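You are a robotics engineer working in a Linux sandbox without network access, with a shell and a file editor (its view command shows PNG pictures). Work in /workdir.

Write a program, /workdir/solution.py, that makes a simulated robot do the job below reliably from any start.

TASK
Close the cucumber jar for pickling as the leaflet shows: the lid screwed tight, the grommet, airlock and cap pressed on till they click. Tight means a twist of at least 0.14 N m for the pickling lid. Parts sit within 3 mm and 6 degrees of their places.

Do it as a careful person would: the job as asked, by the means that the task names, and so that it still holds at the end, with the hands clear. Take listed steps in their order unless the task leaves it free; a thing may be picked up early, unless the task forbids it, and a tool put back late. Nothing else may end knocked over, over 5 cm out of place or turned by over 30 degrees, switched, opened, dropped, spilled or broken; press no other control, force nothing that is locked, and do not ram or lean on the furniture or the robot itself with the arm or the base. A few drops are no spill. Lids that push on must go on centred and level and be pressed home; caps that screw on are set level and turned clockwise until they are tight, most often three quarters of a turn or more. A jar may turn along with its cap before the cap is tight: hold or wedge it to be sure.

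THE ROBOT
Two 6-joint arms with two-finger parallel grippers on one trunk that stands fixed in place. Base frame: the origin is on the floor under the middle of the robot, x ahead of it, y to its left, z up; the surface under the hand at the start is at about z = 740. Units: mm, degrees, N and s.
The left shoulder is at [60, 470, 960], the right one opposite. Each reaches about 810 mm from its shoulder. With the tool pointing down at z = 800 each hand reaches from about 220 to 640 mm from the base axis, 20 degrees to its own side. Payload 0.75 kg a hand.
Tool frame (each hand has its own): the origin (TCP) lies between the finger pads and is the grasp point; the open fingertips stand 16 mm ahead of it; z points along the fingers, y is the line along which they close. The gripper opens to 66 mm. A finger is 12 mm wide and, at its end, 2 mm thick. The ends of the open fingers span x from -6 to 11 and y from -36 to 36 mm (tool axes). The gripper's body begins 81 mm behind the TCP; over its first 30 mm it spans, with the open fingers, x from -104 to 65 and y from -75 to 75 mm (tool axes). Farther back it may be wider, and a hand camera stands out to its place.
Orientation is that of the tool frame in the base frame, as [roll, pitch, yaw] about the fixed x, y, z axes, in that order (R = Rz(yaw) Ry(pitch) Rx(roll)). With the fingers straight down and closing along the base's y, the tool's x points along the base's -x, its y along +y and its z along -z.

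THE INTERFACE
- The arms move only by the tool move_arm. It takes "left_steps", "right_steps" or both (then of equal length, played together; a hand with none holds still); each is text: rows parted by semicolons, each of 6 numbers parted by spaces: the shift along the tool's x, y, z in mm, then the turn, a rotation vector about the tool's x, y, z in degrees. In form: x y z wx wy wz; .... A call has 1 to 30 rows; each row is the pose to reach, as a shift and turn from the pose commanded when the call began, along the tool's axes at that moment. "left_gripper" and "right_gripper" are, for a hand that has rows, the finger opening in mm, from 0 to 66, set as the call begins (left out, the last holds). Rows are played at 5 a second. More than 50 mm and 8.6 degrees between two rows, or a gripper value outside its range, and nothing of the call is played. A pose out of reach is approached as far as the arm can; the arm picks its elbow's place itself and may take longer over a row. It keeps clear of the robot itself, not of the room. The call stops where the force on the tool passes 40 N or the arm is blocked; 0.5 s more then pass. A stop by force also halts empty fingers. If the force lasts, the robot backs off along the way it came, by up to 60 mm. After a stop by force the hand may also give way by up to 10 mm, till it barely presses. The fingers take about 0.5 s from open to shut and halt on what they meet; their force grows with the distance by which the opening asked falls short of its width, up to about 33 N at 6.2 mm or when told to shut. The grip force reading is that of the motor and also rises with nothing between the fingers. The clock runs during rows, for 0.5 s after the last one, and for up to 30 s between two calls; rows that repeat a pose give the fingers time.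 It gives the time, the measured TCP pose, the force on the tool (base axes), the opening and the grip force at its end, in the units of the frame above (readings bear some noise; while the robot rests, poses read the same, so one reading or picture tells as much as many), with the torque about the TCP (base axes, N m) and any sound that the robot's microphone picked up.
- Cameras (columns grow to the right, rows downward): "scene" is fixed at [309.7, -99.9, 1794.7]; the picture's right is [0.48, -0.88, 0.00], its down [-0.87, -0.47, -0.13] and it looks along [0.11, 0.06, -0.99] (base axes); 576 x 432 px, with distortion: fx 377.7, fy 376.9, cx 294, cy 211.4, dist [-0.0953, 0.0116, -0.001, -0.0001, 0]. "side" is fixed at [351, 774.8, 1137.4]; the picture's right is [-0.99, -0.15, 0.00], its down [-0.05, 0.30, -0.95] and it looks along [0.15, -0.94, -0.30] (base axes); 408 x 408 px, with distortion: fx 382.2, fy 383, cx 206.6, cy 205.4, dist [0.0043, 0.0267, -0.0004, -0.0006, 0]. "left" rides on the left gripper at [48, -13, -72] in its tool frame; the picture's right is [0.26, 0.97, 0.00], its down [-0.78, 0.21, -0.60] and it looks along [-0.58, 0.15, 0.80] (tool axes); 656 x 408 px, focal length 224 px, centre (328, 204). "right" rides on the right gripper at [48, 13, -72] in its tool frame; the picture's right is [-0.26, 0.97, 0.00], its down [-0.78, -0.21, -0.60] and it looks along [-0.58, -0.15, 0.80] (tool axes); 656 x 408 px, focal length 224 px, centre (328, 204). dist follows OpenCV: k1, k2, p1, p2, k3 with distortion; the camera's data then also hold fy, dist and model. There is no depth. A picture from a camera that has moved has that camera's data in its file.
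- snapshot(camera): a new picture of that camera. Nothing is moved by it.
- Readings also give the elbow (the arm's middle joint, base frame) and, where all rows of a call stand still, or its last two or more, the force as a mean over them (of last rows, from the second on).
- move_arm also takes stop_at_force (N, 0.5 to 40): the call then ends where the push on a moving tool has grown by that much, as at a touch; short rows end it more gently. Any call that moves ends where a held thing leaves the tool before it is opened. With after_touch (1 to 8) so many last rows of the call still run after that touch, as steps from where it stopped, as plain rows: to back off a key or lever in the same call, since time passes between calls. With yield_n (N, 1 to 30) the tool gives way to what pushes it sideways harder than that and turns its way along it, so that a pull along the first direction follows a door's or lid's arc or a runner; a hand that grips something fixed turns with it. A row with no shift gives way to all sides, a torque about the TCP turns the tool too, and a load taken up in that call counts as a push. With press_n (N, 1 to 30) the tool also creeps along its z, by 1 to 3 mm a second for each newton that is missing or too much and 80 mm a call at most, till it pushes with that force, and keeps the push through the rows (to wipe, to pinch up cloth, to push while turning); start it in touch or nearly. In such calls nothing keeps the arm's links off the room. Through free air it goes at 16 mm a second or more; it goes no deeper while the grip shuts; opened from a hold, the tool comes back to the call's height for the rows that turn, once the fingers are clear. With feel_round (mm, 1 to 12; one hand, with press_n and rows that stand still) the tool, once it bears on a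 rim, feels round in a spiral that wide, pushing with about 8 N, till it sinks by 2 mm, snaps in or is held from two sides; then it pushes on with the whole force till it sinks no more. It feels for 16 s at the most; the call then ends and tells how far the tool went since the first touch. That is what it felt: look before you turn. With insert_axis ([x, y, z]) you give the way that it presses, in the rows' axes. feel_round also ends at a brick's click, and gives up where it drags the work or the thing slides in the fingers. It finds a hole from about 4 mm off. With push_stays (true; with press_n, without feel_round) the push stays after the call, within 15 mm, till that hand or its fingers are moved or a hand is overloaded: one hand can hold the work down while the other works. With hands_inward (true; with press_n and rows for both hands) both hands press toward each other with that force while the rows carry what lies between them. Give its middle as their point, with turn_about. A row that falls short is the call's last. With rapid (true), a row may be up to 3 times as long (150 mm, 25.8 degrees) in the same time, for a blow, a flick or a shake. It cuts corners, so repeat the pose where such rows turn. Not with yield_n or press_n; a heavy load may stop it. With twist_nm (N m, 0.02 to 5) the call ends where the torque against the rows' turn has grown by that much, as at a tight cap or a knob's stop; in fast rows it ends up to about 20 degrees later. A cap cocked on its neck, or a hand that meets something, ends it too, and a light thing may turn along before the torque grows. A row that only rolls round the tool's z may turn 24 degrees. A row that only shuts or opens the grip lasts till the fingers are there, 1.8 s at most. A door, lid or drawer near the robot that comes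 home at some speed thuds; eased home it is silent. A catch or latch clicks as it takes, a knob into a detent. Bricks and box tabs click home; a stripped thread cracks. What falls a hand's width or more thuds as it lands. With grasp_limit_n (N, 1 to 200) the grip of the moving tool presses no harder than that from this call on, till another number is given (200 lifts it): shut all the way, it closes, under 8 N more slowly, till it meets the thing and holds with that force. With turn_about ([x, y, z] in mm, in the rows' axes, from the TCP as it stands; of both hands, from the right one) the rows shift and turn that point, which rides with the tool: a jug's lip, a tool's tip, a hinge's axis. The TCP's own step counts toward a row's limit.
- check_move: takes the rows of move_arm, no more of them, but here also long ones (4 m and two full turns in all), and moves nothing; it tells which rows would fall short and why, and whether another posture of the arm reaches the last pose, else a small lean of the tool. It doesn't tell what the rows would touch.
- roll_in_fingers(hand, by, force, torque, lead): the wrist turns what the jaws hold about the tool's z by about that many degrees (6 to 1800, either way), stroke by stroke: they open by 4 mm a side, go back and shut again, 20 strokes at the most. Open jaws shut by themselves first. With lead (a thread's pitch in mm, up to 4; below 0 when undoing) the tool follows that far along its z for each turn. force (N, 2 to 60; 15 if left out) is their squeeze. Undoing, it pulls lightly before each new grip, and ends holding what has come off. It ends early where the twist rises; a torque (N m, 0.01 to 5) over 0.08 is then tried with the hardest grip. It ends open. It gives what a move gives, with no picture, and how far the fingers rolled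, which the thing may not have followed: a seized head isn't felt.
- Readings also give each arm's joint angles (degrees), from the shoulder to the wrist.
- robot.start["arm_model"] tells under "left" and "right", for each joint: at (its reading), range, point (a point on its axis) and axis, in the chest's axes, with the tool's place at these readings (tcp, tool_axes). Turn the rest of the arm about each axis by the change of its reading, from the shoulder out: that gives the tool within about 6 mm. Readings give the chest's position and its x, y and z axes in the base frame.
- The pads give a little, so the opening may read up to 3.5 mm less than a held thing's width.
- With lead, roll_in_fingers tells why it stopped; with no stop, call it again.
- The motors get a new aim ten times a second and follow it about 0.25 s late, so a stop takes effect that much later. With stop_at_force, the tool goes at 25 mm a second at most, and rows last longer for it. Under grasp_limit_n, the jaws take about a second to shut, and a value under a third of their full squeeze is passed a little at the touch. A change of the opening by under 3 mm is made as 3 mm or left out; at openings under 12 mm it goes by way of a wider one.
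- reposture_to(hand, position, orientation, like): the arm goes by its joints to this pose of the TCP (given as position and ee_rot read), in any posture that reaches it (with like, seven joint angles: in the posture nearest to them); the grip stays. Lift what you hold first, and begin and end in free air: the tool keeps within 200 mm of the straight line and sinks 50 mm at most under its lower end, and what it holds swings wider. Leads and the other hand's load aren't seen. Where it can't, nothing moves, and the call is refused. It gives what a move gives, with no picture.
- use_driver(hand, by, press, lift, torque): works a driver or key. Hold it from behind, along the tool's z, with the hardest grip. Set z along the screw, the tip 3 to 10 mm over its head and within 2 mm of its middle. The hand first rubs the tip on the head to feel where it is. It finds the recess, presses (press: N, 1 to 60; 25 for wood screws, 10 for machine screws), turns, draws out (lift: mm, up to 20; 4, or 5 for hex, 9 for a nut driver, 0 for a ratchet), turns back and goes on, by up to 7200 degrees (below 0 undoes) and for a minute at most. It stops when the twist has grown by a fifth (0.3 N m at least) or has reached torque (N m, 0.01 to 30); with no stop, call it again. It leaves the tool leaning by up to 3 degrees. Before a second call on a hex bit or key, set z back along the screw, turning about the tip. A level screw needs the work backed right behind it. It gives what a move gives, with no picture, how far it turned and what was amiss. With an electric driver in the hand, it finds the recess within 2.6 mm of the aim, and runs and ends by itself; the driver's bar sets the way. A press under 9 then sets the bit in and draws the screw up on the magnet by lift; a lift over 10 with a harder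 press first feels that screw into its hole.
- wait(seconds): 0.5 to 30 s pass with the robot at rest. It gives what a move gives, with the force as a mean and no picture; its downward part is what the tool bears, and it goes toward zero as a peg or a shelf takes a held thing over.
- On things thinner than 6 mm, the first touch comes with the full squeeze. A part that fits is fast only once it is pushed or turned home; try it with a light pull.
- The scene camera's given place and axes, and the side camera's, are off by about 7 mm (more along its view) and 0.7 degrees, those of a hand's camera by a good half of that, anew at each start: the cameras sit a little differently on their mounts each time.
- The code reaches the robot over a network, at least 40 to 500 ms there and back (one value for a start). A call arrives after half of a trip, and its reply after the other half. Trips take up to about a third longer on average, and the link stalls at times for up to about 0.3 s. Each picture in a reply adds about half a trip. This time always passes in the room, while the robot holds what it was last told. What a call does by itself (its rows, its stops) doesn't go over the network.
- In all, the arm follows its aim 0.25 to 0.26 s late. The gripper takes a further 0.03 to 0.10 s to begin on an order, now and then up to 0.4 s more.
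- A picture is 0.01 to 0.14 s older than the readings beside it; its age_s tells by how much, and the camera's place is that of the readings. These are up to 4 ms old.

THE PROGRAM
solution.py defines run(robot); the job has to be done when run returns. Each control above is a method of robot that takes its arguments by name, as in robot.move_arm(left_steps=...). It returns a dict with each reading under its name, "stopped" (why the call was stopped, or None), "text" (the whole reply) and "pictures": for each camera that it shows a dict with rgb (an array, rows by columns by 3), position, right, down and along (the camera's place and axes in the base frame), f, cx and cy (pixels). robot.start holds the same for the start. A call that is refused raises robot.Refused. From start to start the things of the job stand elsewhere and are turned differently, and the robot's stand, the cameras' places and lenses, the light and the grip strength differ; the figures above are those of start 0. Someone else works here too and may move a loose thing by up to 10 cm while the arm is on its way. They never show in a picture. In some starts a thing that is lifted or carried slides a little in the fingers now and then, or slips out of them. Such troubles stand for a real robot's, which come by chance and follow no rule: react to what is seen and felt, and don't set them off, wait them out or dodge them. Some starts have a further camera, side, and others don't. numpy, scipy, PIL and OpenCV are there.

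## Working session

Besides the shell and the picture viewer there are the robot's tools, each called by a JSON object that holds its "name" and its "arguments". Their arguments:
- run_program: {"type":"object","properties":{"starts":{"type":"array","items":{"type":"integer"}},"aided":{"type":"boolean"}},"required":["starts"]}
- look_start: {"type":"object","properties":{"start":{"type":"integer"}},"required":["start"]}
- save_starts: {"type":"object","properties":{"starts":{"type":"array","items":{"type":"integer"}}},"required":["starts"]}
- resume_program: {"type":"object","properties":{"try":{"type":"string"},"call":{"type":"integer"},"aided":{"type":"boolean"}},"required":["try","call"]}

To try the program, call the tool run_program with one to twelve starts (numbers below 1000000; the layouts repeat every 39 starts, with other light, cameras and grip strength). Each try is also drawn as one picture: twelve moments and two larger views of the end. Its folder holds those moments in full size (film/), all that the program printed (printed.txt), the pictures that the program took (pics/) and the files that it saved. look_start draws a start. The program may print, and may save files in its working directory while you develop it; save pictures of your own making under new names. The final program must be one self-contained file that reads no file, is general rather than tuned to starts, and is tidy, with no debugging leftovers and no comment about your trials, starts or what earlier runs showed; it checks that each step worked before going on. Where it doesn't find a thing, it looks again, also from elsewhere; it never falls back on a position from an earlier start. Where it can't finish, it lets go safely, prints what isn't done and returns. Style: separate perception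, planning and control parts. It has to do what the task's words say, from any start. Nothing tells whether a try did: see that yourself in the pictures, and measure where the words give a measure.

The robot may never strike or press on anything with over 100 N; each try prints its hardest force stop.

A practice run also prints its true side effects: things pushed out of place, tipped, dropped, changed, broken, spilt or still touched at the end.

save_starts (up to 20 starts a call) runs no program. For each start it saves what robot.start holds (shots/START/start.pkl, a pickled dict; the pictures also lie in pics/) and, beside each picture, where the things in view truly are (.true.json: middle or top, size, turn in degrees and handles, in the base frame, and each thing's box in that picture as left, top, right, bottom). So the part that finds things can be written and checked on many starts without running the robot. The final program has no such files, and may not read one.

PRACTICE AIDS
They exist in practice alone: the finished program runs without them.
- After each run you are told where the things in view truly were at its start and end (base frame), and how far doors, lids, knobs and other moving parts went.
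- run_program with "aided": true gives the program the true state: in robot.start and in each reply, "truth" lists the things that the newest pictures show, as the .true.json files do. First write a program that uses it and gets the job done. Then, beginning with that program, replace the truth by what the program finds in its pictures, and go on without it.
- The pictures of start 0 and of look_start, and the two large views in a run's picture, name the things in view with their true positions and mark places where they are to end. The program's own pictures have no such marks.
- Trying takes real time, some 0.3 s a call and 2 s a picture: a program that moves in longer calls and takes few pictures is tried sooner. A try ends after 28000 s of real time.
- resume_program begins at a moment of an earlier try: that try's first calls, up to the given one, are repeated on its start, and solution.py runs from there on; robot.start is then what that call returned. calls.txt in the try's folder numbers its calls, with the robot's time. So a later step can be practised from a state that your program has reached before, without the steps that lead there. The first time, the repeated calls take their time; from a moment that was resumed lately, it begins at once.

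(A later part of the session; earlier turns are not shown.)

```bash
cd /workdir && cat dev/src/40_control.py dev/src/50_job.py
```

```text
# =============================================================================================
# Control: moving the soft arms
# =============================================================================================

JOINT_STIFFNESS = np.array([1.4, 4.4, 4.1, 1.5, 2.0, 1.0])         # N m per degree
JOINT_FRICTION = np.array([0.22, 0.68, 0.38, 0.06, 0.06, 0.22])    # in degrees of command
ROW_SHIFT, ROW_TURN = 45.0, 8.0


def gravity_lead(q):
    """How far the command has to lead the joints to bear the arm's weight."""
    upper, fore = np.sin(np.radians([q[1] + 11.0, q[1] + q[2]]))
    return np.array([0.0, -1.15 * upper - 0.45 * fore, -0.35 * fore, 0.0, -0.25, 0.0])


def push_lead(side, q, push, point):
    """How far the command has to lead for a point of the tool to push straight down."""
    return -push * np.degrees(arm_jacobian(side, q, point)[2]) / 1000 / JOINT_STIFFNESS


def rows_needed(side, corners):
    """Cuts a joint path finely and counts the rows that it takes to get to each of its points."""
    fine = np.vstack([np.linspace(a, b, 40) for a, b in zip(corners, corners[1:])])
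    _, _, tcp, axes = arm_chain(side, fine)
    shift = np.linalg.norm(np.diff(tcp, axis=0), axis=1) / ROW_SHIFT
    swing = np.linalg.norm(rotvec_of(axes[1:] @ np.swapaxes(axes[:-1], 1, 2)), axis=1) / ROW_TURN
    return fine, np.r_[0.0, np.cumsum(np.maximum(shift, swing) + 1e-9)]


class Arm:
    """One arm's readings, and the joint angles that it is thought to be commanded to."""

    def __init__(self, side, reply):
        self.side = side
        self.read(reply)
        self.bias = np.zeros(6)    # the lead that is needed beyond gravity_lead
        self.restart()

    def restart(self):
        """At the start and after a stop, the arm is commanded to stay where it is."""
        self.command = self.holding(self.q)
        self.drag = np.zeros(6)    # how far each joint's friction is taken up, from -1 to 1

    def read(self, reply):
        axes = Rotation.from_euler("xyz", reply[self.side + "_ee_rot"], degrees=True).as_matrix()
        self.q = arm_joints(self.side, np.array(reply[self.side + "_position"], float), axes)
        self.opening = reply[self.side + "_grip_width"]
        self.force = np.array(reply.get(self.side + "_mean force", reply[self.side + "_ft_force"]))
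        self.torque = np.array(reply[self.side + "_torque"], float)

    def holding(self, q):
        """The command under which the joints rest at q without any strain."""
        return q + gravity_lead(q) + self.bias

    def learn_bias(self):
        self.bias += 0.5 * (self.command - JOINT_FRICTION * self.drag - self.holding(self.q))

    def steps(self, commands):
        """The rows that take the command through these joint angles; they then count as sent."""
        _, _, tcp, axes = arm_chain(self.side, np.vstack([self.command, commands]))
        rows = np.hstack([(tcp[1:] - tcp[0]) @ axes[0], rotvec_of(axes[0].T @ axes[1:])])
        for change in np.diff(np.vstack([self.command, commands]), axis=0):
            self.drag = np.clip(self.drag + change / JOINT_FRICTION, -1, 1)
        self.command = np.array(commands[-1])
        return "; ".join(" ".join(f"{value:.3f}" for value in row) for row in rows)

    def commands_along(self, path, push=0.0, point=(0.0, 0.0, 0.0)):
        """Commands for a joint path, led by what weight, friction and a push will hold back."""
        commands = []
        for before, q in zip([self.q, *path], path):
            lead = push_lead(self.side, q, push, point)
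            way = np.tanh((q - before + np.clip(lead, -0.3, 0.3)) / 0.2)
            commands.append(self.holding(q) + lead + JOINT_FRICTION * way)
        return commands


class Body:
    """The robot's two arms and its cameras."""

    def __init__(self, robot):
        self.robot = robot
        self.arms = {side: Arm(side, robot.start) for side in SIDES}

    def send(self, commands, opening=None, **options):
        """Plays joint commands, given for each arm that moves, and returns the reply."""
        for side, rows in commands.items():
            options[side + "_steps"] = self.arms[side].steps(rows)
            if opening is not None:
                options[side + "_gripper"] = float(opening)
        reply = self.robot.move_arm(**options)
        for arm in self.arms.values():
            arm.read(reply)
        for side in commands if reply["stopped"] else ():
            self.arms[side].restart()
        return reply

    def travel(self, paths, opening=None):
        """Moves one arm or both through free air along joint paths, easing into the end."""
        cut = {side: rows_needed(side, [self.arms[side].command, *self.arms[side].commands_along(path)])
               for side, path in paths.items()}
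        length = max(max(count[-1] for _, count in cut.values()), 0.3)
        rows = int(np.ceil(length + 0.6))
        share = np.r_[np.linspace(0, 1 - min(0.25 / length, 0.4), rows + 1)[1:], 1.0]
        commands = {side: np.column_stack([np.interp(share * count[-1], count, joint)
                                           for joint in fine.T])
                    for side, (fine, count) in cut.items()}
        for batch in np.array_split(np.arange(rows + 1), rows // 28 + 1):
            reply = self.send({side: c[batch] for side, c in commands.items()}, opening)
            if reply["stopped"]:
                raise Trouble(f"the arm was stopped on its way: {reply['stopped']}")
        for side in paths:
            self.arms[side].learn_bias()

    def shift(self, side, change, rows=2, **options):
        """Changes the command by some joint angles, evenly over the rows."""
        arm = self.arms[side]
        return self.send({side: arm.command + np.outer(np.arange(1, rows + 1) / rows, change)}, **options)

    def bear(self, side, path, push, point, **options):
        """Follows a fine joint path while a point of the tool pushes straight down."""
        arm = self.arms[side]
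        commands = arm.commands_along(path, push, point)
        return self.send({side: [(arm.command + commands[0]) / 2, *commands]}, **options)

    def relax(self, side):
        """Takes all strain off the joints where they stand."""
        arm = self.arms[side]
        self.shift(side, arm.holding(arm.q) - arm.command, 3)

    def grip(self, side, opening, rows=2, **options):
        arm = self.arms[side]
        if np.abs(arm.holding(arm.q) - arm.command)[1] > 2 * JOINT_FRICTION[1]:
            self.relax(side)
        self.send({side: [arm.holding(arm.q)] * rows}, opening, **options)

    def miss(self, side, goal, point):
        """How far a point of the tool is from where it would be at the goal's joint angles."""
        _, _, tcp, axes = arm_chain(side, np.array([goal, self.arms[side].q]))
        return np.subtract(*(tcp + axes @ point))

    def nudge(self, side, goal, point, height_weight=0.7):
        """Moves a point of the tool a short way to its goal, sparing joints that would reverse."""
        arm = self.arms[side]
        slope = arm_jacobian(side, arm.q, point)
        weights = np.array([2.0, 2.0, height_weight, 1.2, 1.2, 0.3])
        wanted = np.r_[self.miss(side, goal, point), slope[3:] @ (goal - arm.q)] * weights
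        slope = slope * weights[:, None]
        options = []
        for used in product((0, 1), repeat=3):
            part = slope * np.r_[used, 1, 1, 1]
            change = np.linalg.solve(part.T @ part + 0.3 * np.eye(6), part.T @ wanted)
            slack = np.tanh(np.abs(change) / 0.03) * JOINT_FRICTION * (np.sign(change) - arm.drag)
            doubt = part * (0.25 * np.abs(slack) + 0.06)
            options.append((np.sum((wanted - part @ change)**2) + np.sum(doubt**2), change + slack))
        change = min(options, key=lambda option: option[0])[1]
        rows = int(np.linalg.norm(wanted[:3] / weights[:3]) / 8) + 1
        return self.send({side: arm.command + np.outer(np.r_[1:rows + 1, rows] / rows, change)})

    def picture(self, camera):
        opening = self.arms[camera].opening if camera in SIDES else None
        return View(camera, self.robot.snapshot(camera=camera)["pictures"][camera], opening)
# =============================================================================================
# The job
# =============================================================================================

# Poses of the left hand for the first look round: TCP, heading, tilt and sideways lean.
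SURVEY = (((260, 200, 1060), 0, -5, 0), ((430, 190, 1050), 25, -12, -14),
          ((440, 300, 1040), 10, -6, 14), ((380, 400, 1050), 85, 12, 10),
          ((290, 300, 1070), 55, -15, -14))
PARKED = ((300, 540, 1110), 10, 0, 0)


@dataclass(frozen=True)
class Seat:
    """Where a part goes: the height of its underside over the jar's, and where it enters."""
    height: float
    entry: float


SEATS = {PRESS: Seat(121, 165), WEIGHT: Seat(124, 165), LID: Seat(159, 165), GROMMET: Seat(179.5, 186.5),
         AIRLOCK: Seat(177, 194.5), FLOAT: Seat(241, 269), CAP: Seat(260, 269)}


THREAD_PITCH = 6.0


def posture(side, tcp, heading, tilt, lean):
    s = SIDES[side]
    return arm_joints(side, np.array(tcp) * [1.0, -s, 1.0], hand_axes(s * heading, tilt) @ about(0, s * lean))


class Job:
    def __init__(self, robot):
        self.body, self.world = Body(robot), World()
        self.planner, self.rig = Planner(self.world), self.world.rig
        self.views = {}            # the newest view of each camera
        self.load = None           # the part in the working hand, in its tool frame
        self.working = None

    def view(self, camera):
        self.views[camera] = self.rig.aim(self.body.picture(camera))
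        return self.views[camera]

    def survey(self):
        views = []
        for pose in SURVEY + (PARKED,):
            self.body.travel({side: [posture(side, *pose)] for side in SIDES})
            views += [self.body.picture(camera) for camera in (["scene"] if pose is PARKED else SIDES)]
        self.views = {view.camera: view for view in views}
        self.world.calibrate(views)
        for shape in (JAR, BLOCK) + PARTS:
            if shape not in self.world.things:
                self.world.search(shape, views, level_axes(24)[:12] if shape is AIRLOCK else [UP])
        self.world.leaflet = find_leaflet(self.views["scene"], self.world.others())

    def go(self, side, q, opening=None):
        if self.working not in (None, side):
            self.go(self.working, posture(self.working, *PARKED))
        self.working, arm = side, self.body.arms[side]
        route = self.planner.route(side, arm.q, q, max(opening or 0, arm.opening), self.load)
        self.body.travel({side: route}, opening)

    def tool(self):
        return self.rig.tool(self.working, self.body.arms[self.working].q)

    def slide(self, stance, thing, start, end):
        """Moves the tool straight up or down between two heights over its stance on a thing."""
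        rises = np.linspace(start, end, int(abs(end - start) / 20) + 2)[1:]
        self.body.travel({stance.side: list(self.planner.joints(stance, thing, rises))})

    def measure(self, shape, view):
        """Finds a part at rest anew in a close view, which also refines the calibration."""
        world, known = self.world, self.world.things[shape]
        lying = abs(known.axis[2]) < 0.95
        fit = world.fit(view, known, spread_of(4, 1, 0, 4 * lying), self.load)
        if not (fit and fit.good):
            return False
        near = [other for other in world.marks if other is not shape]
        world.sight(view, near, 1.5, self.load)
        if shape in world.marks and np.linalg.norm(fit.thing.foot - known.foot) < 3:
            self.rig.add_sighting(view, world.marks[shape], fit.thing, fit.information)
        world.adjust([view])
        fit = world.fit(view, world.things[shape] if shape in world.marks else fit.thing,
                        spread_of(3, 0.5, 0, 3 * lying), self.load)
        world.things[shape] = fit.thing
        return fit.good

    def look_at(self, shape, side, q, opening=None):
        arm = self.body.arms[side]
        spot = self.planner.outlook(side, q, self.world.things[shape], self.views[side], opening or arm.opening, self.load)
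        if np.abs(spot - arm.q).max() > 1.5 or side != self.working:
            self.go(side, spot, opening)
        return self.measure(shape, self.view(side))

    def measure_load(self, view):
        tcp, axes = self.tool()
        spread = np.diag([2.0, 0.4, 2.0, 0.5, 2.0, 0.5]) @ block_diag(axes.T, axes.T)
        fit = fit_outline(view, self.load.carried(tcp, axes), spread)
        if fit.good:
            self.load = fit.thing.seen_from(tcp, axes)
        return fit.good

    def close_on(self, stance, thing):
        grip = GRIPS[thing.shape]
        goal, point = self.planner.joints(stance, thing), stance.held.at(grip.height)
        for _ in range(4):
            self.body.nudge(stance.side, goal, point, 1.5)
            if np.linalg.norm(self.body.miss(stance.side, goal, point) / [1.5, 1.5, 2]) < 1:
                break
        self.body.grip(stance.side, 0, 4 if grip.force > 8 else 8, grasp_limit_n=grip.force)

    def pick(self, stance):
        shape, side = stance.held.shape, stance.side
        grip, arm = GRIPS[shape], self.body.arms[side]
        if not self.look_at(shape, side, self.planner.joints(stance, self.world.things[shape], HOVER), grip.opening):
            raise Trouble(f"the {shape.name} is not where it was")
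        thing = self.world.things[shape]
        hover = self.planner.joints(stance, thing, HOVER)
        if np.abs(hover - arm.q).max() > 2:
            self.go(side, hover)
        self.slide(stance, thing, HOVER, 5)
        self.close_on(stance, thing)
        self.load = thing.seen_from(*self.tool())
        self.load = self.load.moved([0, -self.load.at(grip.height)[1], 0])
        self.world.remove(shape)
        self.slide(stance, thing, 0, HOVER)
        self.measure_load(self.view(side))

    def release(self, stance, thing, rise):
        self.body.grip(stance.side, GRIPS[thing.shape].opening)
        self.load = None
        self.world.put(thing)
        self.slide(stance, thing, 0, rise)

    def set_down(self, rest):
        side = self.working
        stance = self.planner.stance(side, self.load, rest)
        self.go(side, self.planner.joints(stance, rest, HOVER))
        self.slide(stance, rest, HOVER, -2)
        self.release(stance, rest, HOVER)

    def goal(self, shape):
        anchor = self.world.things[LID if LID in self.world.stack else JAR]
        return Thing(shape, np.r_[anchor.foot[:2], TABLE_Z + SEATS[shape].height])

    def rise(self, shape):
        return SEATS[shape].entry - SEATS[shape].height + 22

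    def fetch(self, shape):
        """Takes a part in such a way that it can be put in its place."""
        while True:
            goal = self.goal(shape)
            stance, rest = self.planner.first_leg(self.world.things[shape], goal, self.rise(shape))
            self.pick(stance)
            if rest is goal:
                return
            self.set_down(rest)

    def offset(self, goal):
        return self.load.carried(*self.tool()).foot - goal.foot

    def step_to(self, stance, goal, height):
        """One short move of the held part toward a height over its goal."""
        self.body.nudge(stance.side, self.planner.joints(stance, goal, height), self.load.foot)
        return self.offset(goal)

    def bring(self, shape):
        """Carries the part in hand to just over its place."""
        side, rise = self.working, self.rise(shape)
        stance = self.planner.stance(side, self.load, self.goal(shape), rise)
        self.look_at(LID if LID in self.world.stack else JAR, side, self.planner.joints(stance, self.goal(shape), rise))
        self.measure_load(self.views[side])
        stance, goal = replace(stance, held=self.load), self.goal(shape)
        self.go(side, self.planner.joints(stance, goal, rise))
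        self.slide(stance, goal, rise, rise - 14)
        return stance, goal

    def lower(self, stance, goal, lowest=-6.0):
        """Lowers the held part in small steps until it bears on something."""
        arm, seat = self.body.arms[stance.side], SEATS[goal.shape]
        entry = seat.entry - seat.height
        offset, free = self.offset(goal), arm.force[2]
        for _ in range(25):
            height = offset[2]
            if entry + 1 < height < entry + 6 and np.hypot(*offset[:2]) > 1.2:
                step = 0.5
            elif 9 < height < entry - 5:
                step = min(height - 4, 12)
            else:
                step = 3.5
            offset = self.step_to(stance, goal, height - step)
            if arm.force[2] > free + 3.5 or offset[2] < lowest:
                break
            free = 0.6 * free + 0.4 * min(arm.force[2], free + 1)
        return offset

    def lay_in(self, shape, lowest=-6.0):
        self.fetch(shape)
        stance, goal = self.bring(shape)
        offset = self.lower(stance, goal, lowest)
        return stance, goal.moved(offset * UP)

    def let_go(self, stance, thing):
        self.release(stance, thing, self.rise(thing.shape) + 10)
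        self.world.stack.append(thing.shape)
        self.look_at(thing.shape, stance.side, self.body.arms[stance.side].q)

    def swing(self, stance, lid, angle, push, step=7.5, **options):
        """Turns the tool about the lid's axis, following the thread; tells how far it got."""
        angles = np.linspace(0, angle, int(np.ceil(abs(angle) / step)) + 1)[1:]
        turned = replace(stance, heading=stance.heading + angles)
        path = self.planner.joints(turned, lid, np.minimum(angles, 0) * THREAD_PITCH / 360)
        before = self.tool()[1]
        reply = self.body.bear(stance.side, path, push, stance.held.at(GRIPS[LID].height), **options)
        return rotvec_of(self.tool()[1] @ before.T)[2], reply["stopped"]

    def screw(self):
        world = self.world
        stance, span = self.planner.stroke(world.things[LID], self.working)
        side, arm = stance.side, self.body.arms[stance.side]
        self.go(side, self.planner.joints(stance, world.things[LID], 25), GRIPS[LID].opening)
        total = 0.0
        while total > -1100:
            self.measure(LID, self.view(side))
            lid = world.things[LID]
            self.body.travel({side: [self.planner.joints(stance, lid, 5)]})
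            self.close_on(stance, lid)
            angle, stopped = self.swing(stance, lid, 12 - span if span > 60 else -span, 6, twist_nm=0.14)
            total += angle
            lid = lid.moved(angle * THREAD_PITCH / 360 * UP)
            turned = replace(stance, heading=stance.heading + angle)
            tight = False
            if stopped:
                self.swing(turned, lid, -12, 14, 3)
                tight = arm.torque[2] > 0.24
                turned = replace(turned, heading=turned.heading - 12)
            self.body.grip(side, GRIPS[LID].opening)
            world.put(lid)
            if tight:
                self.slide(turned, lid, 0, 50)
                self.look_at(LID, side, arm.q)
                return
            headings = np.linspace(turned.heading, stance.heading, int(span / 10) + 1)
            self.body.travel({side: [self.planner.joints(turned, lid, 8),
                                     *self.planner.joints(replace(stance, heading=headings), lid, 20)]})
        raise Trouble("the lid does not get tight")

    def shove(self, point, pushes):
        """Pushes straight down, harder each time, until there is a click."""
        side = self.working
        q = self.body.arms[side].q
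        clicked = any("click" in self.body.bear(side, [q] * 3, push, point)["text"] for push in pushes)
        self.body.relax(side)
        return clicked

    def press_home(self, stance, opening):
        shape, side = stance.held.shape, stance.side
        thing, arm = self.world.things[shape], self.body.arms[side]
        stance = replace(stance, held=pressed_pose(shape, stance.held.axis))
        point = stance.held.at(shape.height)
        self.go(side, self.planner.joints(stance, thing, 22), opening)
        self.slide(stance, thing, 22, 8)
        free = arm.force[2]
        for _ in range(8):
            height = -self.body.miss(side, self.planner.joints(stance, thing), point)[2]
            self.body.nudge(side, self.planner.joints(stance, thing, height - 3.5), point)
            if arm.force[2] > free + 3.5:
                break
        clicked = self.shove(point, (9, 13, 17, 21, 25, 29, 33))
        self.slide(stance, thing, 0, 45)
        self.look_at(shape, side, arm.q, 50)
        return clicked
```

```bash
cd /workdir && cat dev/dbg.py dev/exp.py dev/rec.py dev/build.py dev/mock.py dev/t_plan.py dev/load.py
```

```text
import os as _os, time as _time, traceback as _tb
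NAME={'jar':'cucumber jar','press':'pickle press','weight':'pickling weight','lid':'pickling lid','grommet':'grommet','airlock':'airlock','float':'airlock float','cap':'airlock cap','block':'airlock block'}
DBG=dict(t=0,pic=0,ims={},robot=None)
def log(*a): print('%3d %5.1f'%(DBG['robot'].n,DBG['t']),*a,file=DBG['f'],flush=True)
def _wrap(cls,name,after=None,before=None):
    f=getattr(cls,name)
    def g(*a,**k):
        if before: before(*a,**k)
        r=f(*a,**k)
        if after: after(r,*a,**k)
        return r
    setattr(cls,name,g)
def tilt_of(h): return np.degrees(np.arctan2(-h.axis[0],-h.axis[2]))
def _sent(r,b,commands,opening=None,**k):
    DBG['t']=r['time_s']; side=list(commands)[0]; a=b.arms[side]; p=arm_chain(side,a.q)[2]; c=arm_chain(side,a.command-gravity_lead(a.q)-a.bias)[2]
    ex={k:v for k,v in r.items() if not k.startswith(('left','right','chest','truth','pictures','text','time_s')) and v is not None}
    log('  mv',side[0],len(commands[side]),'p',p.round(1),'lead',(c-p).round(1),'F',a.force,a.torque,'g',a.opening,r[side+'_grip_force'],{k:v for k,v in k.items() if not k.endswith(('steps','gripper','_n'))} or '',ex or '')
_wrap(Body,'send',_sent)
_fit=fit_outline
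def fit_outline(view,guess,spread,cover=()):
    f=_fit(view,guess,spread,cover)
    if getattr(view,'n',0) and view.pixel_size(guess.middle)<1.0:
        d=f.thing.foot-guess.foot
        if _sys._getframe(2).f_code.co_name!='sight': log('    fit p%d'%view.n,guess.shape.name,'%.2f/%.2f/%.2f'%(f.support,f.visible,f.colour),'d',d.round(1),'%.1f deg'%angle_between(f.thing.axis,guess.axis),'foot',f.thing.foot.round(1),'' if f.good else 'BAD')
        im=DBG['ims'].setdefault(view.n,{}); im[guess.shape.name]=(view.project(outline(f.thing,view.place,4*view.pixel_size(guess.middle))[0]),f.good)
        out=np.clip(255*(view.image/255)**.8,0,255).astype(np.uint8)[:,:,::-1].copy()
        for uv,good in im.values():
            for x,y in np.round(uv).astype(int):
                if 0<=x<out.shape[1] and 0<=y<out.shape[0]: out[y,x]=(255,0,255) if good else (0,0,255)
        cv2.putText(out,str(view.n),(3,14),0,.5,(255,255,0),1); cv2.imwrite('p%03d.png'%view.n,out)
    return f
def _pic(v,b,c):
    if DBG.get('on'): v.n=DBG['robot'].n; cv2.imwrite('p%03d.png'%v.n,np.clip(v.image,0,255).astype(np.uint8)[:,:,::-1])
_wrap(Body,'picture',_pic)
_wrap(Job,'survey',lambda *a:DBG.update(on=1))
_wrap(Job,'pick',lambda r,j,s:log('held',j.load.foot-s.held.foot,j.load.axis),lambda j,s:log('PICK',s.held.shape.name,s.side,'tilt %.0f head %.0f cost %.1f'%(tilt_of(s.held),s.heading,s.cost),j.world.things[s.held.shape].middle))
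def truth(*names):
    T=DBG['robot'].snapshot(camera='scene').get('truth') or []
    log('TRUTH',*['%s %s %s yaw %s tilt %s |'%(n,t['centre'],t['foot_top_z'],t['yaw'],t['tilt']) for n in names for t in T if t['name']==NAME[n]])
class _P(_pk.Pickler):
    def persistent_id(s,o):
        if isinstance(o,Shape): return o.name
        if isinstance(o,Recorder): return 'ROBOT'
    def reducer_override(s,o):
        if isinstance(o,type) and globals().get(o.__name__) is o and o.__module__==Job.__module__: return eval,('__import__("builtins")._G["%s"]'%o.__name__,)
        if isinstance(o,View): return _pk.copyreg._reconstructor if 0 else __import__('copyreg')._reconstructor,(View,object,None),{**o.__dict__,'image':np.zeros(o.image.shape[:2]+(0,),np.uint8),'free':None,'cache':{}}
        return NotImplemented
class _U(_pk.Unpickler):
    def persistent_load(s,n): return DBG['robot'] if n=='ROBOT' else globals()[n.upper()]
__import__('builtins')._G=globals()
def checkpoint(job,tag,extra=None):
    n=DBG['robot'].n; log('CHECKPOINT',tag,'call',n)
    with open('ck_%s.pkl'%tag,'wb') as f: _P(f).dump((job,extra,n))
def restore(path):
    job,extra,DBG['robot'].n=_U(open('/workdir/runs/'+path+'.pkl','rb')).load(); DBG['on']=1
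    for a in job.body.arms.values(): a.__dict__.setdefault('bias',np.zeros(6))
    return job,extra
def begin(robot):
    DBG['f']=open('log.txt','w'); DBG['robot']=Recorder(robot); return DBG['robot']
_wrap(Job,'step_to',lambda r,*a:log('    off',r.round(1)))
_wrap(Job,'swing',lambda r,*a,**k:log('    swung',r[0].round(0)))
_wrap(Planner,'stroke',lambda r,*a:log('STROKE',r[0].side,'tilt %.0f head %.0f cost %.1f'%(tilt_of(r[0].held),r[0].heading,r[0].cost),r[1]))
def run(robot):
    j=Job(begin(robot)); j.survey()
    for sh in PARTS:
        checkpoint(j,sh.name)
        st,thing=j.lay_in(sh,1.5 if sh is FLOAT else -6); truth('jar',sh.name)
        if sh is AIRLOCK: ok=j.shove(j.load.foot,(9,13,17,21,25,29)); log('CLICK',ok); truth('jar',sh.name)
        j.let_go(st,thing); truth('jar','press',sh.name)
        if sh is LID: j.screw(); truth('jar','press','weight',sh.name)
        if sh in (GROMMET,CAP): log('CLICK',j.press_home(st,15 if sh is GROMMET else 6)); truth('jar',sh.name)
    checkpoint(j,'end')
import pickle as _pk, sys as _sys
np.set_printoptions(precision=2, suppress=True, linewidth=170)
class Recorder:
    """Writes every call and reply to rec.pkl (a stream of pickles)."""
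    def __init__(s, robot):
        s._r=robot; s.start=robot.start; s.Refused=robot.Refused; s.f=open('rec.pkl','wb'); s.n=0; s.last=robot.start; s.put('start',{},robot.start)
    def put(s,name,kw,r):
        r=dict(r); r['pictures']={k:dict(p,rgb=cv2.imencode('.png',p['rgb'],[cv2.IMWRITE_PNG_COMPRESSION,1])[1]) for k,p in (r.get('pictures') or {}).items()}
        _pk.dump((name,kw,r),s.f); s.f.flush()
    def __getattr__(s,name):
        def call(**kw):
            r=getattr(s._r,name)(**kw); s.n+=1; s.put(name,kw,r); s.last=r; return r
        return call
"""build.py [extra.py ...]: concatenates dev/src/*.py (+ dev extras) into solution.py; always writes dev/sol.py (clean)."""
import sys,glob
src='\n\n'.join(open(f).read().rstrip('\n')+'\n' for f in sorted(glob.glob('dev/src/*.py')))
open('dev/sol.py','w').write(src)
if sys.argv[1:]!=['lib']:
    for e in sys.argv[1:]: src+='\n\n'+open('dev/'+e).read()
    open('solution.py','w').write(src); compile(src,'solution.py','exec')
print(len(src.splitlines()),'lines')
"""Offline smoke test: crude kinematic robot, perception replaced by truth. python3 dev/mock.py 0 1 2 [-v]"""
import sys,os,pickle,traceback,time,io
sys.path.insert(0,'dev'); from load import *
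G={'__name__':'solution'}; exec(compile(open('solution.py').read(),'solution.py','exec'),G); globals().update({k:v for k,v in G.items() if not k.startswith('__')})
NM={'cucumber jar':JAR,'pickle press':PRESS,'pickling weight':WEIGHT,'pickling lid':LID,'grommet':GROMMET,'airlock':AIRLOCK,'airlock float':FLOAT,'airlock cap':CAP,'airlock block':BLOCK}
SEATZ={PRESS:862,WEIGHT:865.5,LID:899,GROMMET:920,AIRLOCK:918,FLOAT:950,CAP:1001}
class Mock:
    class Refused(Exception): pass
    def __init__(s,n):
        s.start=pickle.load(open(f'shots/{n}/start.pkl','rb')); T=truth0(n); s.t=0; s.calls=0; s.pics=0; s.things={}; s.rnd=np.random.default_rng(n)
        for k,sh in NM.items():
            if k in T:
                t=T[k]; ax=about(2,t['yaw']+90)[:,0] if t.get('tilt',0)>45 else UP
                s.things[sh]=resting(sh,t['centre'],ax)
        L=T.get('pickling leaflet'); aw=about(2,L['yaw']+90)[:,0] if L else None
        s.leaflet=Leaflet(np.r_[L['centre'][:2],740]-aw*75,aw,210.) if L else None
        s.q={};s.P={};s.R={};s.g={};s.held={};s.F={};s.tq={};s.turn=0;s.clicked=set();s.hit=set()
        for side in SIDES:
            q=np.delete(s.start[side+'_joint angles'],2); s.q[side]=q; s.P[side],s.R[side]=arm_chain(side,q+gravity_lead(q))[2:]; s.g[side]=66.; s.held[side]=None; s.F[side]=np.zeros(3); s.tq[side]=np.zeros(3)
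    def on(s,t): return np.linalg.norm(t.foot[:2]-s.things[JAR].foot[:2])<20 and t.shape is not JAR
    def move_arm(s,**k):
        s.calls+=1; stop=None; text=''; n=0
        for side in SIDES:
            if side+'_steps' not in k: continue
            rows=np.array([r.split() for r in k[side+'_steps'].split(';')],float); n=len(rows); assert n<=30 and np.isfinite(rows).all(),'rows'
            d=np.vstack([np.zeros(6),rows]); Rs=turn(d[:,3:]); rel=rotvec_of(np.swapaxes(Rs[:-1],1,2)@Rs[1:])
            if np.linalg.norm(np.diff(d[:,:3],axis=0),axis=1).max()>50 or np.linalg.norm(rel,axis=1).max()>8.6: raise s.Refused('row too long %s %s'%(np.linalg.norm(np.diff(d[:,:3],axis=0),axis=1).max(),np.linalg.norm(rel,axis=1).max()))
            tcp,ax=arm_chain(side,s.q[side])[2:]
            if side+'_gripper' in k:
                g=k[side+'_gripper']; assert 0<=g<=66; h=s.held[side]
                if h and g>s.g[side]+1:
                    t=s.things[h.shape]; s.held[side]=None
                    if s.on(t): s.things[h.shape]=Thing(h.shape,np.r_[t.foot[:2],s.seat(h.shape)])
                    else: s.things[h.shape]=resting(h.shape,t.middle,UP if t.axis[2]>.9 else t.axis)
                if not s.held[side]:
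                    was=s.g[side]; s.g[side]=g
                    for sh,t in s.things.items():
                        if sh in GRIPS and g<2*GRIPS[sh].radius-3<was and np.linalg.norm(t.at(GRIPS[sh].height)-tcp-ax@[2.5,0,12])<9.5 and not (s.held[side] and sh is PRESS):
                            s.held[side]=t.seen_from(tcp,ax); s.g[side]=2*GRIPS[sh].radius-1
            P0,R0=s.P[side],s.R[side]
            for row in rows:
                s.P[side],s.R[side]=P0+R0@row[:3],R0@turn(row[3:]); c=arm_joints(side,s.P[side],s.R[side]); assert np.isfinite(c).all(),'out of reach'
                c=c-gravity_lead(s.q[side]*.3+c*.7)+s.rnd.normal(size=6)*[.05,.05,.1,.12,.12,.1]; q0=s.q[side]; q=np.clip(q0,c-JOINT_FRICTION,c+JOINT_FRICTION)
                tcp,ax=arm_chain(side,q)[2:]; h=s.held[side]; depth=0; top=None
                if h:
                    t=h.carried(tcp,ax); depth=s.seat(h.shape)-t.foot[2] if s.on(t) else 740-t.hull()[...,2].min(); top=h.shape
                elif s.g[side]<30:
                    tip=tcp+ax@[3,0,18]; st=[t for t in s.things.values() if s.on(t) and np.linalg.norm(tip[:2]-t.foot[:2])<35 and s.g[side]<2*GRIPS[t.shape].radius-3]
                    if st: t=max(st,key=lambda t:t.at(t.shape.height)[2]); depth=t.at(t.shape.height)[2]-tip[2]; top=t.shape
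                s.F[side]=np.zeros(3); s.tq[side]=np.zeros(3)
                if depth>0:
                    s.F[side]=UP*min(depth*(2 if depth<8 else 1),38); q=arm_joints(side,tcp+depth*UP,ax) if depth<4 else (q0 if top is not LID else arm_joints(side,tcp+depth*UP,ax))
                    if top in (GROMMET,AIRLOCK,CAP) and s.F[side][2]>16 and top not in s.clicked and (top is AIRLOCK or not h): s.clicked.add(top); text='sound: click'
                s.q[side]=q
                if h:
                    s.things[h.shape]=t=h.carried(*arm_chain(side,q)[2:])
                    if h.shape is LID and s.on(t) and t.foot[2]<902:
                        s.turn=min(s.turn-rotvec_of(arm_chain(side,q)[3]@arm_chain(side,q0)[3].T)[2],440)
                        if s.turn==440:
                            s.tq[side]=UP*.32
                            if 'twist_nm' in k: stop='torque'; s.P[side],s.R[side]=arm_chain(side,q+gravity_lead(q))[2:]; break
                pl=s.planner
                others=[t for t in s.things.values() if not (h and t.shape is h.shape)]
                gap=pl.clearance(side,q[None],s.g[side],None,(),others)[0]
                if gap<-4.5: s.hit.add((s.calls,round(gap)))
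        s.t+=.2*n+.8
        return s.reply(stop,text)
    def seat(s,sh): return SEATZ[sh]-(max(s.turn,0)/55 if sh is LID else 1.5*(sh in s.clicked))
    def reply(s,stop=None,text=''):
        r=dict(stopped=stop,text=text,time_s=s.t,pictures={})
        if text: r['sound']='click'
        for side in SIDES:
            tcp,ax=arm_chain(side,s.q[side])[2:]
            r.update({side+'_position':tcp,side+'_ee_rot':Rotation.from_matrix(ax).as_euler('xyz',degrees=True),side+'_grip_width':s.g[side],side+'_grip_force':20.*bool(s.held[side]),side+'_ft_force':s.F[side],side+'_torque':s.tq[side]})
        return r
    def snapshot(s,camera):
        s.pics+=1; s.t+=.6; p=dict(s.start['pictures'][camera])
        if camera in SIDES:
            tcp,ax=arm_chain(camera,s.q[camera])[2:]; pl,A=hand_camera(camera); A=ax@A; p.update(position=tcp+ax@pl,right=A[:,0],down=A[:,1],along=A[:,2])
        return dict(pictures={camera:p},truth=[])
M=[None]
def calibrate(w,views):
    for c in w.rig.values: w.rig.wood[c]=np.zeros(3,np.float32)
    for v in views: w.rig.aim(v)
    w.things.update(M[0].things); w.leaflet=M[0].leaflet; M[0].planner=Planner(w)
def fit(view,guess,spread,cover=()):
    t=M[0].things[guess.shape]; vis=np.mean(sample(view.free_of(cover),view.project(skin(t))[None]))
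    if vis<.4 and view.camera in SIDES: M[0].hit.add((M[0].calls,guess.shape.name,round(vis,2)))
    return Fit(t,.9*(np.linalg.norm(t.middle-guess.middle)<15),.9,.9,np.eye(3))
def search(w,shape,views,axes,*a,**k): w.put(M[0].things[shape]); return True
World.calibrate=calibrate; World.sight=lambda *a,**k:None; World.adjust=lambda *a,**k:None; World.search=search; G['fit_outline']=fit; G['find_leaflet']=lambda *a:M[0].leaflet
if '_fit' in G: G['checkpoint']=lambda *a:None
cv2.imwrite=lambda *a:None
if __name__=='__main__':
  a=[x for x in sys.argv[1:] if x!='-v']
  for n in (range(39) if a==['all'] else map(int,a)):
    os.chdir('/workdir'); m=M[0]=Mock(n); m.planner=Planner(World()); os.makedirs('/tmp/mock/%d'%n,exist_ok=True); os.chdir('/tmp/mock/%d'%n); t0=time.time(); msg='ok'
    try: G['run'](m)
    except Exception as e: msg=repr(e)+' '+' < '.join('%s:%d'%(f.name,f.lineno) for f in traceback.extract_tb(e.__traceback__)[::-1][:7] if f.name!='g')
    print(n,msg,'sim %.0f calls %d pics %d cpu %.0f'%(m.t,m.calls,m.pics,time.time()-t0),'on',sum(m.on(t) for t in m.things.values()),'clicks',len(m.clicked),'turn %.0f'%m.turn,sorted(m.hit,key=lambda h:h[0])[:8],flush=True)
from t_survey import *
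SEAT={PRESS:121,WEIGHT:124,LID:151,GROMMET:178,AIRLOCK:177,FLOAT:240,CAP:260}
RISE={PRESS:65,WEIGHT:60,LID:35,GROMMET:35,AIRLOCK:45,FLOAT:50,CAP:35}
def world(s):
    T=truth0(s); w=World()
    for sh in (JAR,BLOCK)+PARTS:
        t=T.get(NAME[sh.name])
        if t: w.put(resting(sh,t['centre'],about(2,t['yaw']+90)[:,0] if sh is AIRLOCK else UP))
    t=T.get('pickling leaflet')
    if t: a=about(2,t['yaw']+90)[:,0]; w.leaflet=Leaflet(np.r_[t['centre'][:2],740]-98*a,a,214)
    return w
def tilt(st): return round(float(np.degrees(np.arctan2(-st.held.axis[0],-st.held.axis[2]))))
if __name__=='__main__':
  print({s.name:round(float(lying_lean(s))) for s in PARTS})
  for s in range(39):
    w=world(s); P=Planner(w); out=[]; t0=time.time()
    for sh in PARTS:
        goal=Thing(sh,w.things[JAR].at(SEAT[sh])); o=sh.name[:2]+':'
        try:
          while sh in w.things:
            st,to=P.first_leg(w.things[sh],goal,RISE[sh]); rise=RISE[sh] if to is goal else HOVER; e=P.stance(st.side,st.held,to,rise); o+='%s%d'%(st.side[0],tilt(st))
            q0=P.joints(st,w.things[sh],HOVER); w.remove(sh); P.route(st.side,q0,P.joints(e,to,rise),GRIPS[sh].opening,st.held); w.put(to)
            if to is goal: o+='(%.1f)'%e.cost; break
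        except Trouble as e: o+='!'+str(e)[:12]
        w.put(goal); w.stack.append(sh); out.append(o.ljust(17))
    print(s,'%.0fs'%(time.time()-t0),*out)
import pickle,cv2,glob,json,numpy as np
def load(d):
    f=open(d+'/rec.pkl','rb'); L=[]
    while True:
        try: n,kw,r=pickle.load(f)
        except Exception: return L
        for p in r['pictures'].values(): p['rgb']=cv2.imdecode(p['rgb'],1)
        L.append((n,kw,r))
def truth0(s):
    T={}
    for f in glob.glob(f'/workdir/shots/{s}/pics/*.true.json'):
        for t in json.load(open(f))['things']: T[t['name']]=t
    return T
def montage(ims,cols,out,sc=1):
    ims=[cv2.resize(i,None,fx=sc,fy=sc,interpolation=cv2.INTER_AREA if sc<1 else cv2.INTER_CUBIC) for i in ims]
    h=max(i.shape[0] for i in ims);w=max(i.shape[1] for i in ims)
    W=np.zeros((h*-(-len(ims)//cols),w*cols,3),np.uint8)
    for k,im in enumerate(ims): W[h*(k//cols):h*(k//cols)+im.shape[0],w*(k%cols):w*(k%cols)+im.shape[1]]=im
    cv2.imwrite(out,W[:,:,::-1])
```

```bash
cd /workdir && grep -v "  mv " runs/019_start9/log.txt | cut -c1-200 | grep -v "    off" | head -90
```

```text
 17  15.5 CHECKPOINT press call 17
 17  15.5 PICK press right tilt 0 head 60 cost 0.6 [364.06  16.19 759.25]
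 19  25.2     fit p19 press 0.92/0.95/0.93 d [ 0.5  1.5 -1.1] 0.0 deg foot [364.5  17.7 738.9] 
 19  25.2     fit p19 press 0.93/0.95/0.93 d [ 0.2  0.3 -0.4] 0.0 deg foot [364.5  16.7 739.6] 
 27  34.5     fit p27 press 0.90/0.49/0.93 d [0.  0.3 0.8] 0.5 deg foot [365.8  16.3 791.9] 
 27  34.5 held [-1.15  0.01 -2.26] [ 0.01  0.   -1.  ]
 29  37.0     fit p29 jar 0.82/0.77/0.79 d [ 0.3 -0.7 -0.1] 0.0 deg foot [ 340.1 -134.6  739.9] 
 29  37.0     fit p29 jar 0.82/0.77/0.79 d [ 0. -0. -0.] 0.0 deg foot [ 340.1 -134.6  739.9] 
 29  37.0     fit p29 press 0.81/0.49/0.92 d [ 0.1 -0.  -0.2] 0.2 deg foot [294.7 -57.9 953.2] 
 43  52.6 TRUTH jar [337.0, -137.0, 823.0] [740.0, 905.0] yaw -139.0 tilt 0 | press [338.0, -138.0, 881.0] [862.0, 901.0] yaw -122.0 tilt 0 |
 47  57.2     fit p47 press 0.96/1.00/0.94 d [ 0.6  0.3 -0.1] 0.0 deg foot [ 340.8 -134.4  862.4] 
 47  57.2     fit p47 press 0.96/1.00/0.94 d [-0.  0. -0.] 0.0 deg foot [ 340.8 -134.4  862.4] 
 48  57.2 TRUTH jar [337.0, -137.0, 823.0] [740.0, 905.0] yaw -139.0 tilt 0 | press [338.0, -138.0, 881.0] [862.0, 901.0] yaw -122.0 tilt 0 | press [338.0, -138.0, 881.0] [862.0, 901.0] yaw -122.0 til
 48  57.2 CHECKPOINT weight call 48
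 48  57.2 PICK weight left tilt -6 head 310 cost 1.0 [295.46 167.8  756.85]
 51  65.2     fit p51 weight 0.94/0.95/0.92 d [ 0.4 -0.2 -0.2] 0.0 deg foot [295.8 167.6 739.8] 
 51  65.2     fit p51 weight 0.94/0.95/0.92 d [-0.  -0.1 -0.1] 0.0 deg foot [295.5 167.6 739.9] 
 59  73.9     fit p59 weight 0.73/0.65/0.97 d [-0.9  0.2 -0.1] 0.8 deg foot [294.5 169.2 791.3] 
 59  73.9 held [ 1.45 -0.39  1.5 ] [ 0.13 -0.01 -0.99]
 63  80.1 PICK weight right tilt 0 head 60 cost 1.0 [330.    20.   756.85]
 66  89.0     fit p66 weight 0.78/0.97/0.95 d [ 1.  -1.1 -0. ] 0.0 deg foot [331.   18.9 740. ] 
 66  89.0     fit p66 weight 0.79/0.97/0.95 d [-0.  0.  0.] 0.0 deg foot [331.   18.9 740. ] 
 71  94.7     fit p71 weight 0.95/0.65/0.97 d [-0.2 -0.7 -0.1] 0.5 deg foot [329.3  16.3 788.3] 
 71  94.7 held [-0.28 -0.22 -0.35] [ 0.01  0.   -1.  ]
 73  97.1     fit p73 jar 0.85/0.67/0.58 d [ 0.1  0.1 -0.2] 0.0 deg foot [ 340.2 -134.5  739.7] 
 73  97.1     fit p73 jar 0.85/0.67/0.58 d [ 0. -0. -0.] 0.0 deg foot [ 340.3 -134.5  739.7] 
 73  97.1     fit p73 weight 0.85/0.65/0.94 d [-0.   0.  -0.2] 0.1 deg foot [291.  -57.  952.4] 
 86 111.3 TRUTH jar [337.0, -137.0, 823.0] [740.0, 905.0] yaw -139.0 tilt 0 | weight [338.0, -137.0, 883.0] [866.0, 900.0] yaw -108.0 tilt 0 |
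 89 114.1     fit p89 weight 0.89/0.98/0.95 d [ 0.6  0.4 -0.2] 0.0 deg foot [ 340.8 -134.1  866. ] 
 89 114.1     fit p89 weight 0.89/0.98/0.95 d [ 0.  0. -0.] 0.0 deg foot [ 340.9 -134.1  866. ] 
 90 114.1 TRUTH jar [337.0, -137.0, 823.0] [740.0, 905.0] yaw -139.0 tilt 0 | press [338.0, -136.0, 881.0] [862.0, 901.0] yaw -122.0 tilt 0 | weight [338.0, -137.0, 883.0] [866.0, 900.0] yaw -108.0 ti
 90 114.1 CHECKPOINT lid call 90
 90 114.1 PICK lid left tilt 30 head 10 cost 3.0 [444.99 186.86 757.75]
 93 121.7     fit p93 lid 0.86/0.75/0.96 d [-0.2 -0.3  0.2] 0.0 deg foot [444.8 186.6 740.2] 
 93 121.7     fit p93 lid 0.86/0.75/0.96 d [-0.1 -0.1  0.1] 0.0 deg foot [444.9 186.6 740.1] 
 98 127.3     fit p98 lid 0.82/0.65/0.77 d [ 1.3 -0.3  0.1] 1.4 deg foot [445.2 188.3 791.7] 
 98 127.3 held [ 0.09 -0.34  0.06] [-0.48 -0.   -0.88]
100 130.7     fit p100 lid 0.85/0.66/0.66 d [-0.2 -0.9  0.3] 0.4 deg foot [437.5  16.6 997.2] 
107 138.8 TRUTH jar [340.0, -138.0, 823.0] [740.0, 905.0] yaw -140.0 tilt 0 | lid [340.0, -138.0, 917.0] [899.0, 935.0] yaw -168.0 tilt 0 |
111 142.7     fit p111 lid 0.86/0.91/0.92 d [ 2.8 -0.1 -1.8] 0.0 deg foot [ 342.6 -135.   899.5] 
111 142.7     fit p111 lid 0.85/0.91/0.92 d [-0.1 -0.  -0.3] 0.0 deg foot [ 342.4 -135.   899.2] 
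112 142.7 TRUTH jar [340.0, -138.0, 823.0] [740.0, 905.0] yaw -140.0 tilt 0 | press [341.0, -136.0, 881.0] [862.0, 901.0] yaw -124.0 tilt 0 | lid [340.0, -138.0, 917.0] [899.0, 935.0] yaw -168.0 tilt 
112 142.7 STROKE right tilt 0 head 130 cost 3.4 160.0
115 152.5     fit p115 lid 0.87/0.93/0.95 d [-0.2 -0.4  0.2] 0.0 deg foot [ 342.3 -135.4  899.4] 
115 152.5     fit p115 lid 0.87/0.93/0.95 d [0.1 0.  0.1] 0.0 deg foot [ 342.4 -135.3  899.5] 
119 162.9     swung -148.0
122 168.8     fit p122 lid 0.81/0.92/0.92 d [0.5 0.3 0.2] 0.0 deg foot [ 342.8 -135.   897.2] 
122 168.8     fit p122 lid 0.80/0.92/0.92 d [0. 0. 0.] 0.0 deg foot [ 342.8 -135.   897.3] 
126 180.0     swung -147.0
129 185.9     fit p129 lid 0.88/0.92/0.94 d [-0.2 -0.5 -0.1] 0.0 deg foot [ 342.6 -135.5  894.7] 
129 185.9     fit p129 lid 0.88/0.92/0.94 d [0. 0. 0.] 0.0 deg foot [ 342.6 -135.5  894.7] 
133 195.9     swung -147.0
136 201.8     fit p136 lid 0.86/0.92/0.95 d [ 0.  -0.1 -0.1] 0.0 deg foot [ 342.7 -135.6  892.2] 
136 201.8     fit p136 lid 0.86/0.92/0.95 d [0. 0. 0.] 0.0 deg foot [ 342.7 -135.6  892.2] 
140 208.3     swung -17.0
141 210.0     swung -10.0
145 213.5     fit p145 lid 0.92/0.97/0.97 d [ 0.1 -0.9  0.2] 0.0 deg foot [ 342.8 -136.5  892.1] 
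145 213.5     fit p145 lid 0.92/0.97/0.97 d [-0.  0.  0.] 0.0 deg foot [ 342.8 -136.5  892.1] 
146 213.5 TRUTH jar [340.0, -139.0, 823.0] [740.0, 905.0] yaw -142.0 tilt 0 | press [341.0, -138.0, 881.0] [862.0, 901.0] yaw -125.0 tilt 0 | weight [342.0, -138.0, 883.0] [866.0, 900.0] yaw -111.0 ti
146 213.5 CHECKPOINT grommet call 146
146 213.5 PICK grommet right tilt 6 head 50 cost 0.6 [463.8  -62.16 748.15]
148 217.7     fit p148 grommet 0.91/1.00/1.00 d [ 0.7  0.2 -0.3] 0.0 deg foot [464.5 -62.  739.7] 
148 217.7     fit p148 grommet 0.91/1.00/1.00 d [ 0.   0.1 -0. ] 0.0 deg foot [464.5 -62.  739.6] 
156 228.0     fit p156 grommet 0.38/0.60/0.97 d [ 0.4  0.6 -0.9] 2.4 deg foot [462.3 -60.4 789.5] BAD
156 228.0 held [-0.04  0.2  -0.88] [-0.1  -0.01 -0.99]
158 231.8     fit p158 lid 0.88/0.95/0.98 d [-0.1  0.2  0.3] 0.0 deg foot [ 342.7 -136.3  892.4] 
158 231.8     fit p158 lid 0.89/0.95/0.98 d [-0.  0.  0.] 0.0 deg foot [ 342.7 -136.3  892.5] 
158 231.8     fit p158 grommet 0.52/0.62/0.97 d [ 1.7  1.3 -2.4] 1.9 deg foot [ 324.5 -110.2 1012.9] BAD
166 241.5 TRUTH jar [340.0, -139.0, 823.0] [740.0, 905.0] yaw -142.0 tilt 0 | grommet [341.0, -139.0, 929.0] [920.0, 937.0] yaw 59.0 tilt 0 |
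169 244.0     fit p169 grommet 0.95/1.00/0.97 d [0.2 0.1 1. ] 0.0 deg foot [ 342.9 -136.2  919.8] 
169 244.0     fit p169 grommet 0.95/1.00/0.97 d [-0.  -0.   0.1] 0.0 deg foot [ 342.9 -136.2  919.9] 
170 244.0 TRUTH jar [340.0, -139.0, 823.0] [740.0, 905.0] yaw -142.0 tilt 0 | press [341.0, -138.0, 881.0] [862.0, 901.0] yaw -125.0 tilt 0 | grommet [340.0, -139.0, 929.0] [921.0, 938.0] yaw 58.0 til
185 263.4     fit p185 grommet 0.92/1.00/0.94 d [ 0.4  0.3 -1.3] 0.0 deg foot [ 343.2 -135.9  918.6] 
185 263.4     fit p185 grommet 0.93/1.00/0.94 d [ 0.   0.  -0.1] 0.0 deg foot [ 343.3 -135.9  918.5] 
185 263.4 CLICK False
186 263.4 TRUTH jar [340.0, -139.0, 823.0] [740.0, 905.0] yaw -142.0 tilt 0 | grommet [340.0, -139.0, 928.0] [919.0, 936.0] yaw 58.0 tilt 0 |
186 263.4 CHECKPOINT airlock call 186
186 263.4 PICK airlock right tilt -99 head 10 cost 1.2 [ 487.47 -161.06  756.5 ]
188 270.3     fit p188 airlock 0.76/1.00/0.97 d [ 1.2 -0.8 -1. ] 0.5 deg foot [ 533.6 -172.7  755.5] 
188 270.3     fit p188 airlock 0.79/1.00/0.97 d [ 0.1  0.  -0.2] 0.1 deg foot [ 533.7 -172.7  755.3] 
194 277.2     fit p194 airlock 0.66/0.87/0.97 d [ 0.7 -0.8 -2.8] 2.1 deg foot [ 533.9 -172.6  803.9] 
194 277.2 held [-1.45 -1.31  3.53] [0.99 0.02 0.11]
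198 285.1 PICK airlock left tilt 54 head 180 cost 3.1 [390.   20.  756.5]
201 298.1     fit p201 airlock 0.87/1.00/0.97 d [ 0.2 -1.  -0.8] 0.9 deg foot [436.4  19.  755.7] 
201 298.1     fit p201 airlock 0.88/1.00/0.97 d [-0.1  0.  -0.2] 0.0 deg foot [436.3  19.  755.6] 
207 304.8     fit p207 airlock 0.82/0.86/1.00 d [0.6 0.3 2.2] 2.4 deg foot [439.8  18.9 814.3] 
207 304.8 held [ 3.7  -0.33 -2.51] [-0.84  0.   -0.54]
209 310.9     fit p209 lid 0.84/0.52/1.00 d [-0.6  0.  -0.3] 0.0 deg foot [ 342.  -136.3  892.2] 
209 310.9     fit p209 lid 0.81/0.52/1.00 d [ 0.2 -0.  -0. ] 0.0 deg foot [ 342.2 -136.3  892.1] 
209 310.9     fit p209 airlock 0.80/0.86/0.91 d [-0.2  0.5 -1.2] 0.4 deg foot [ 242.8 -159.3  955.1] 
```

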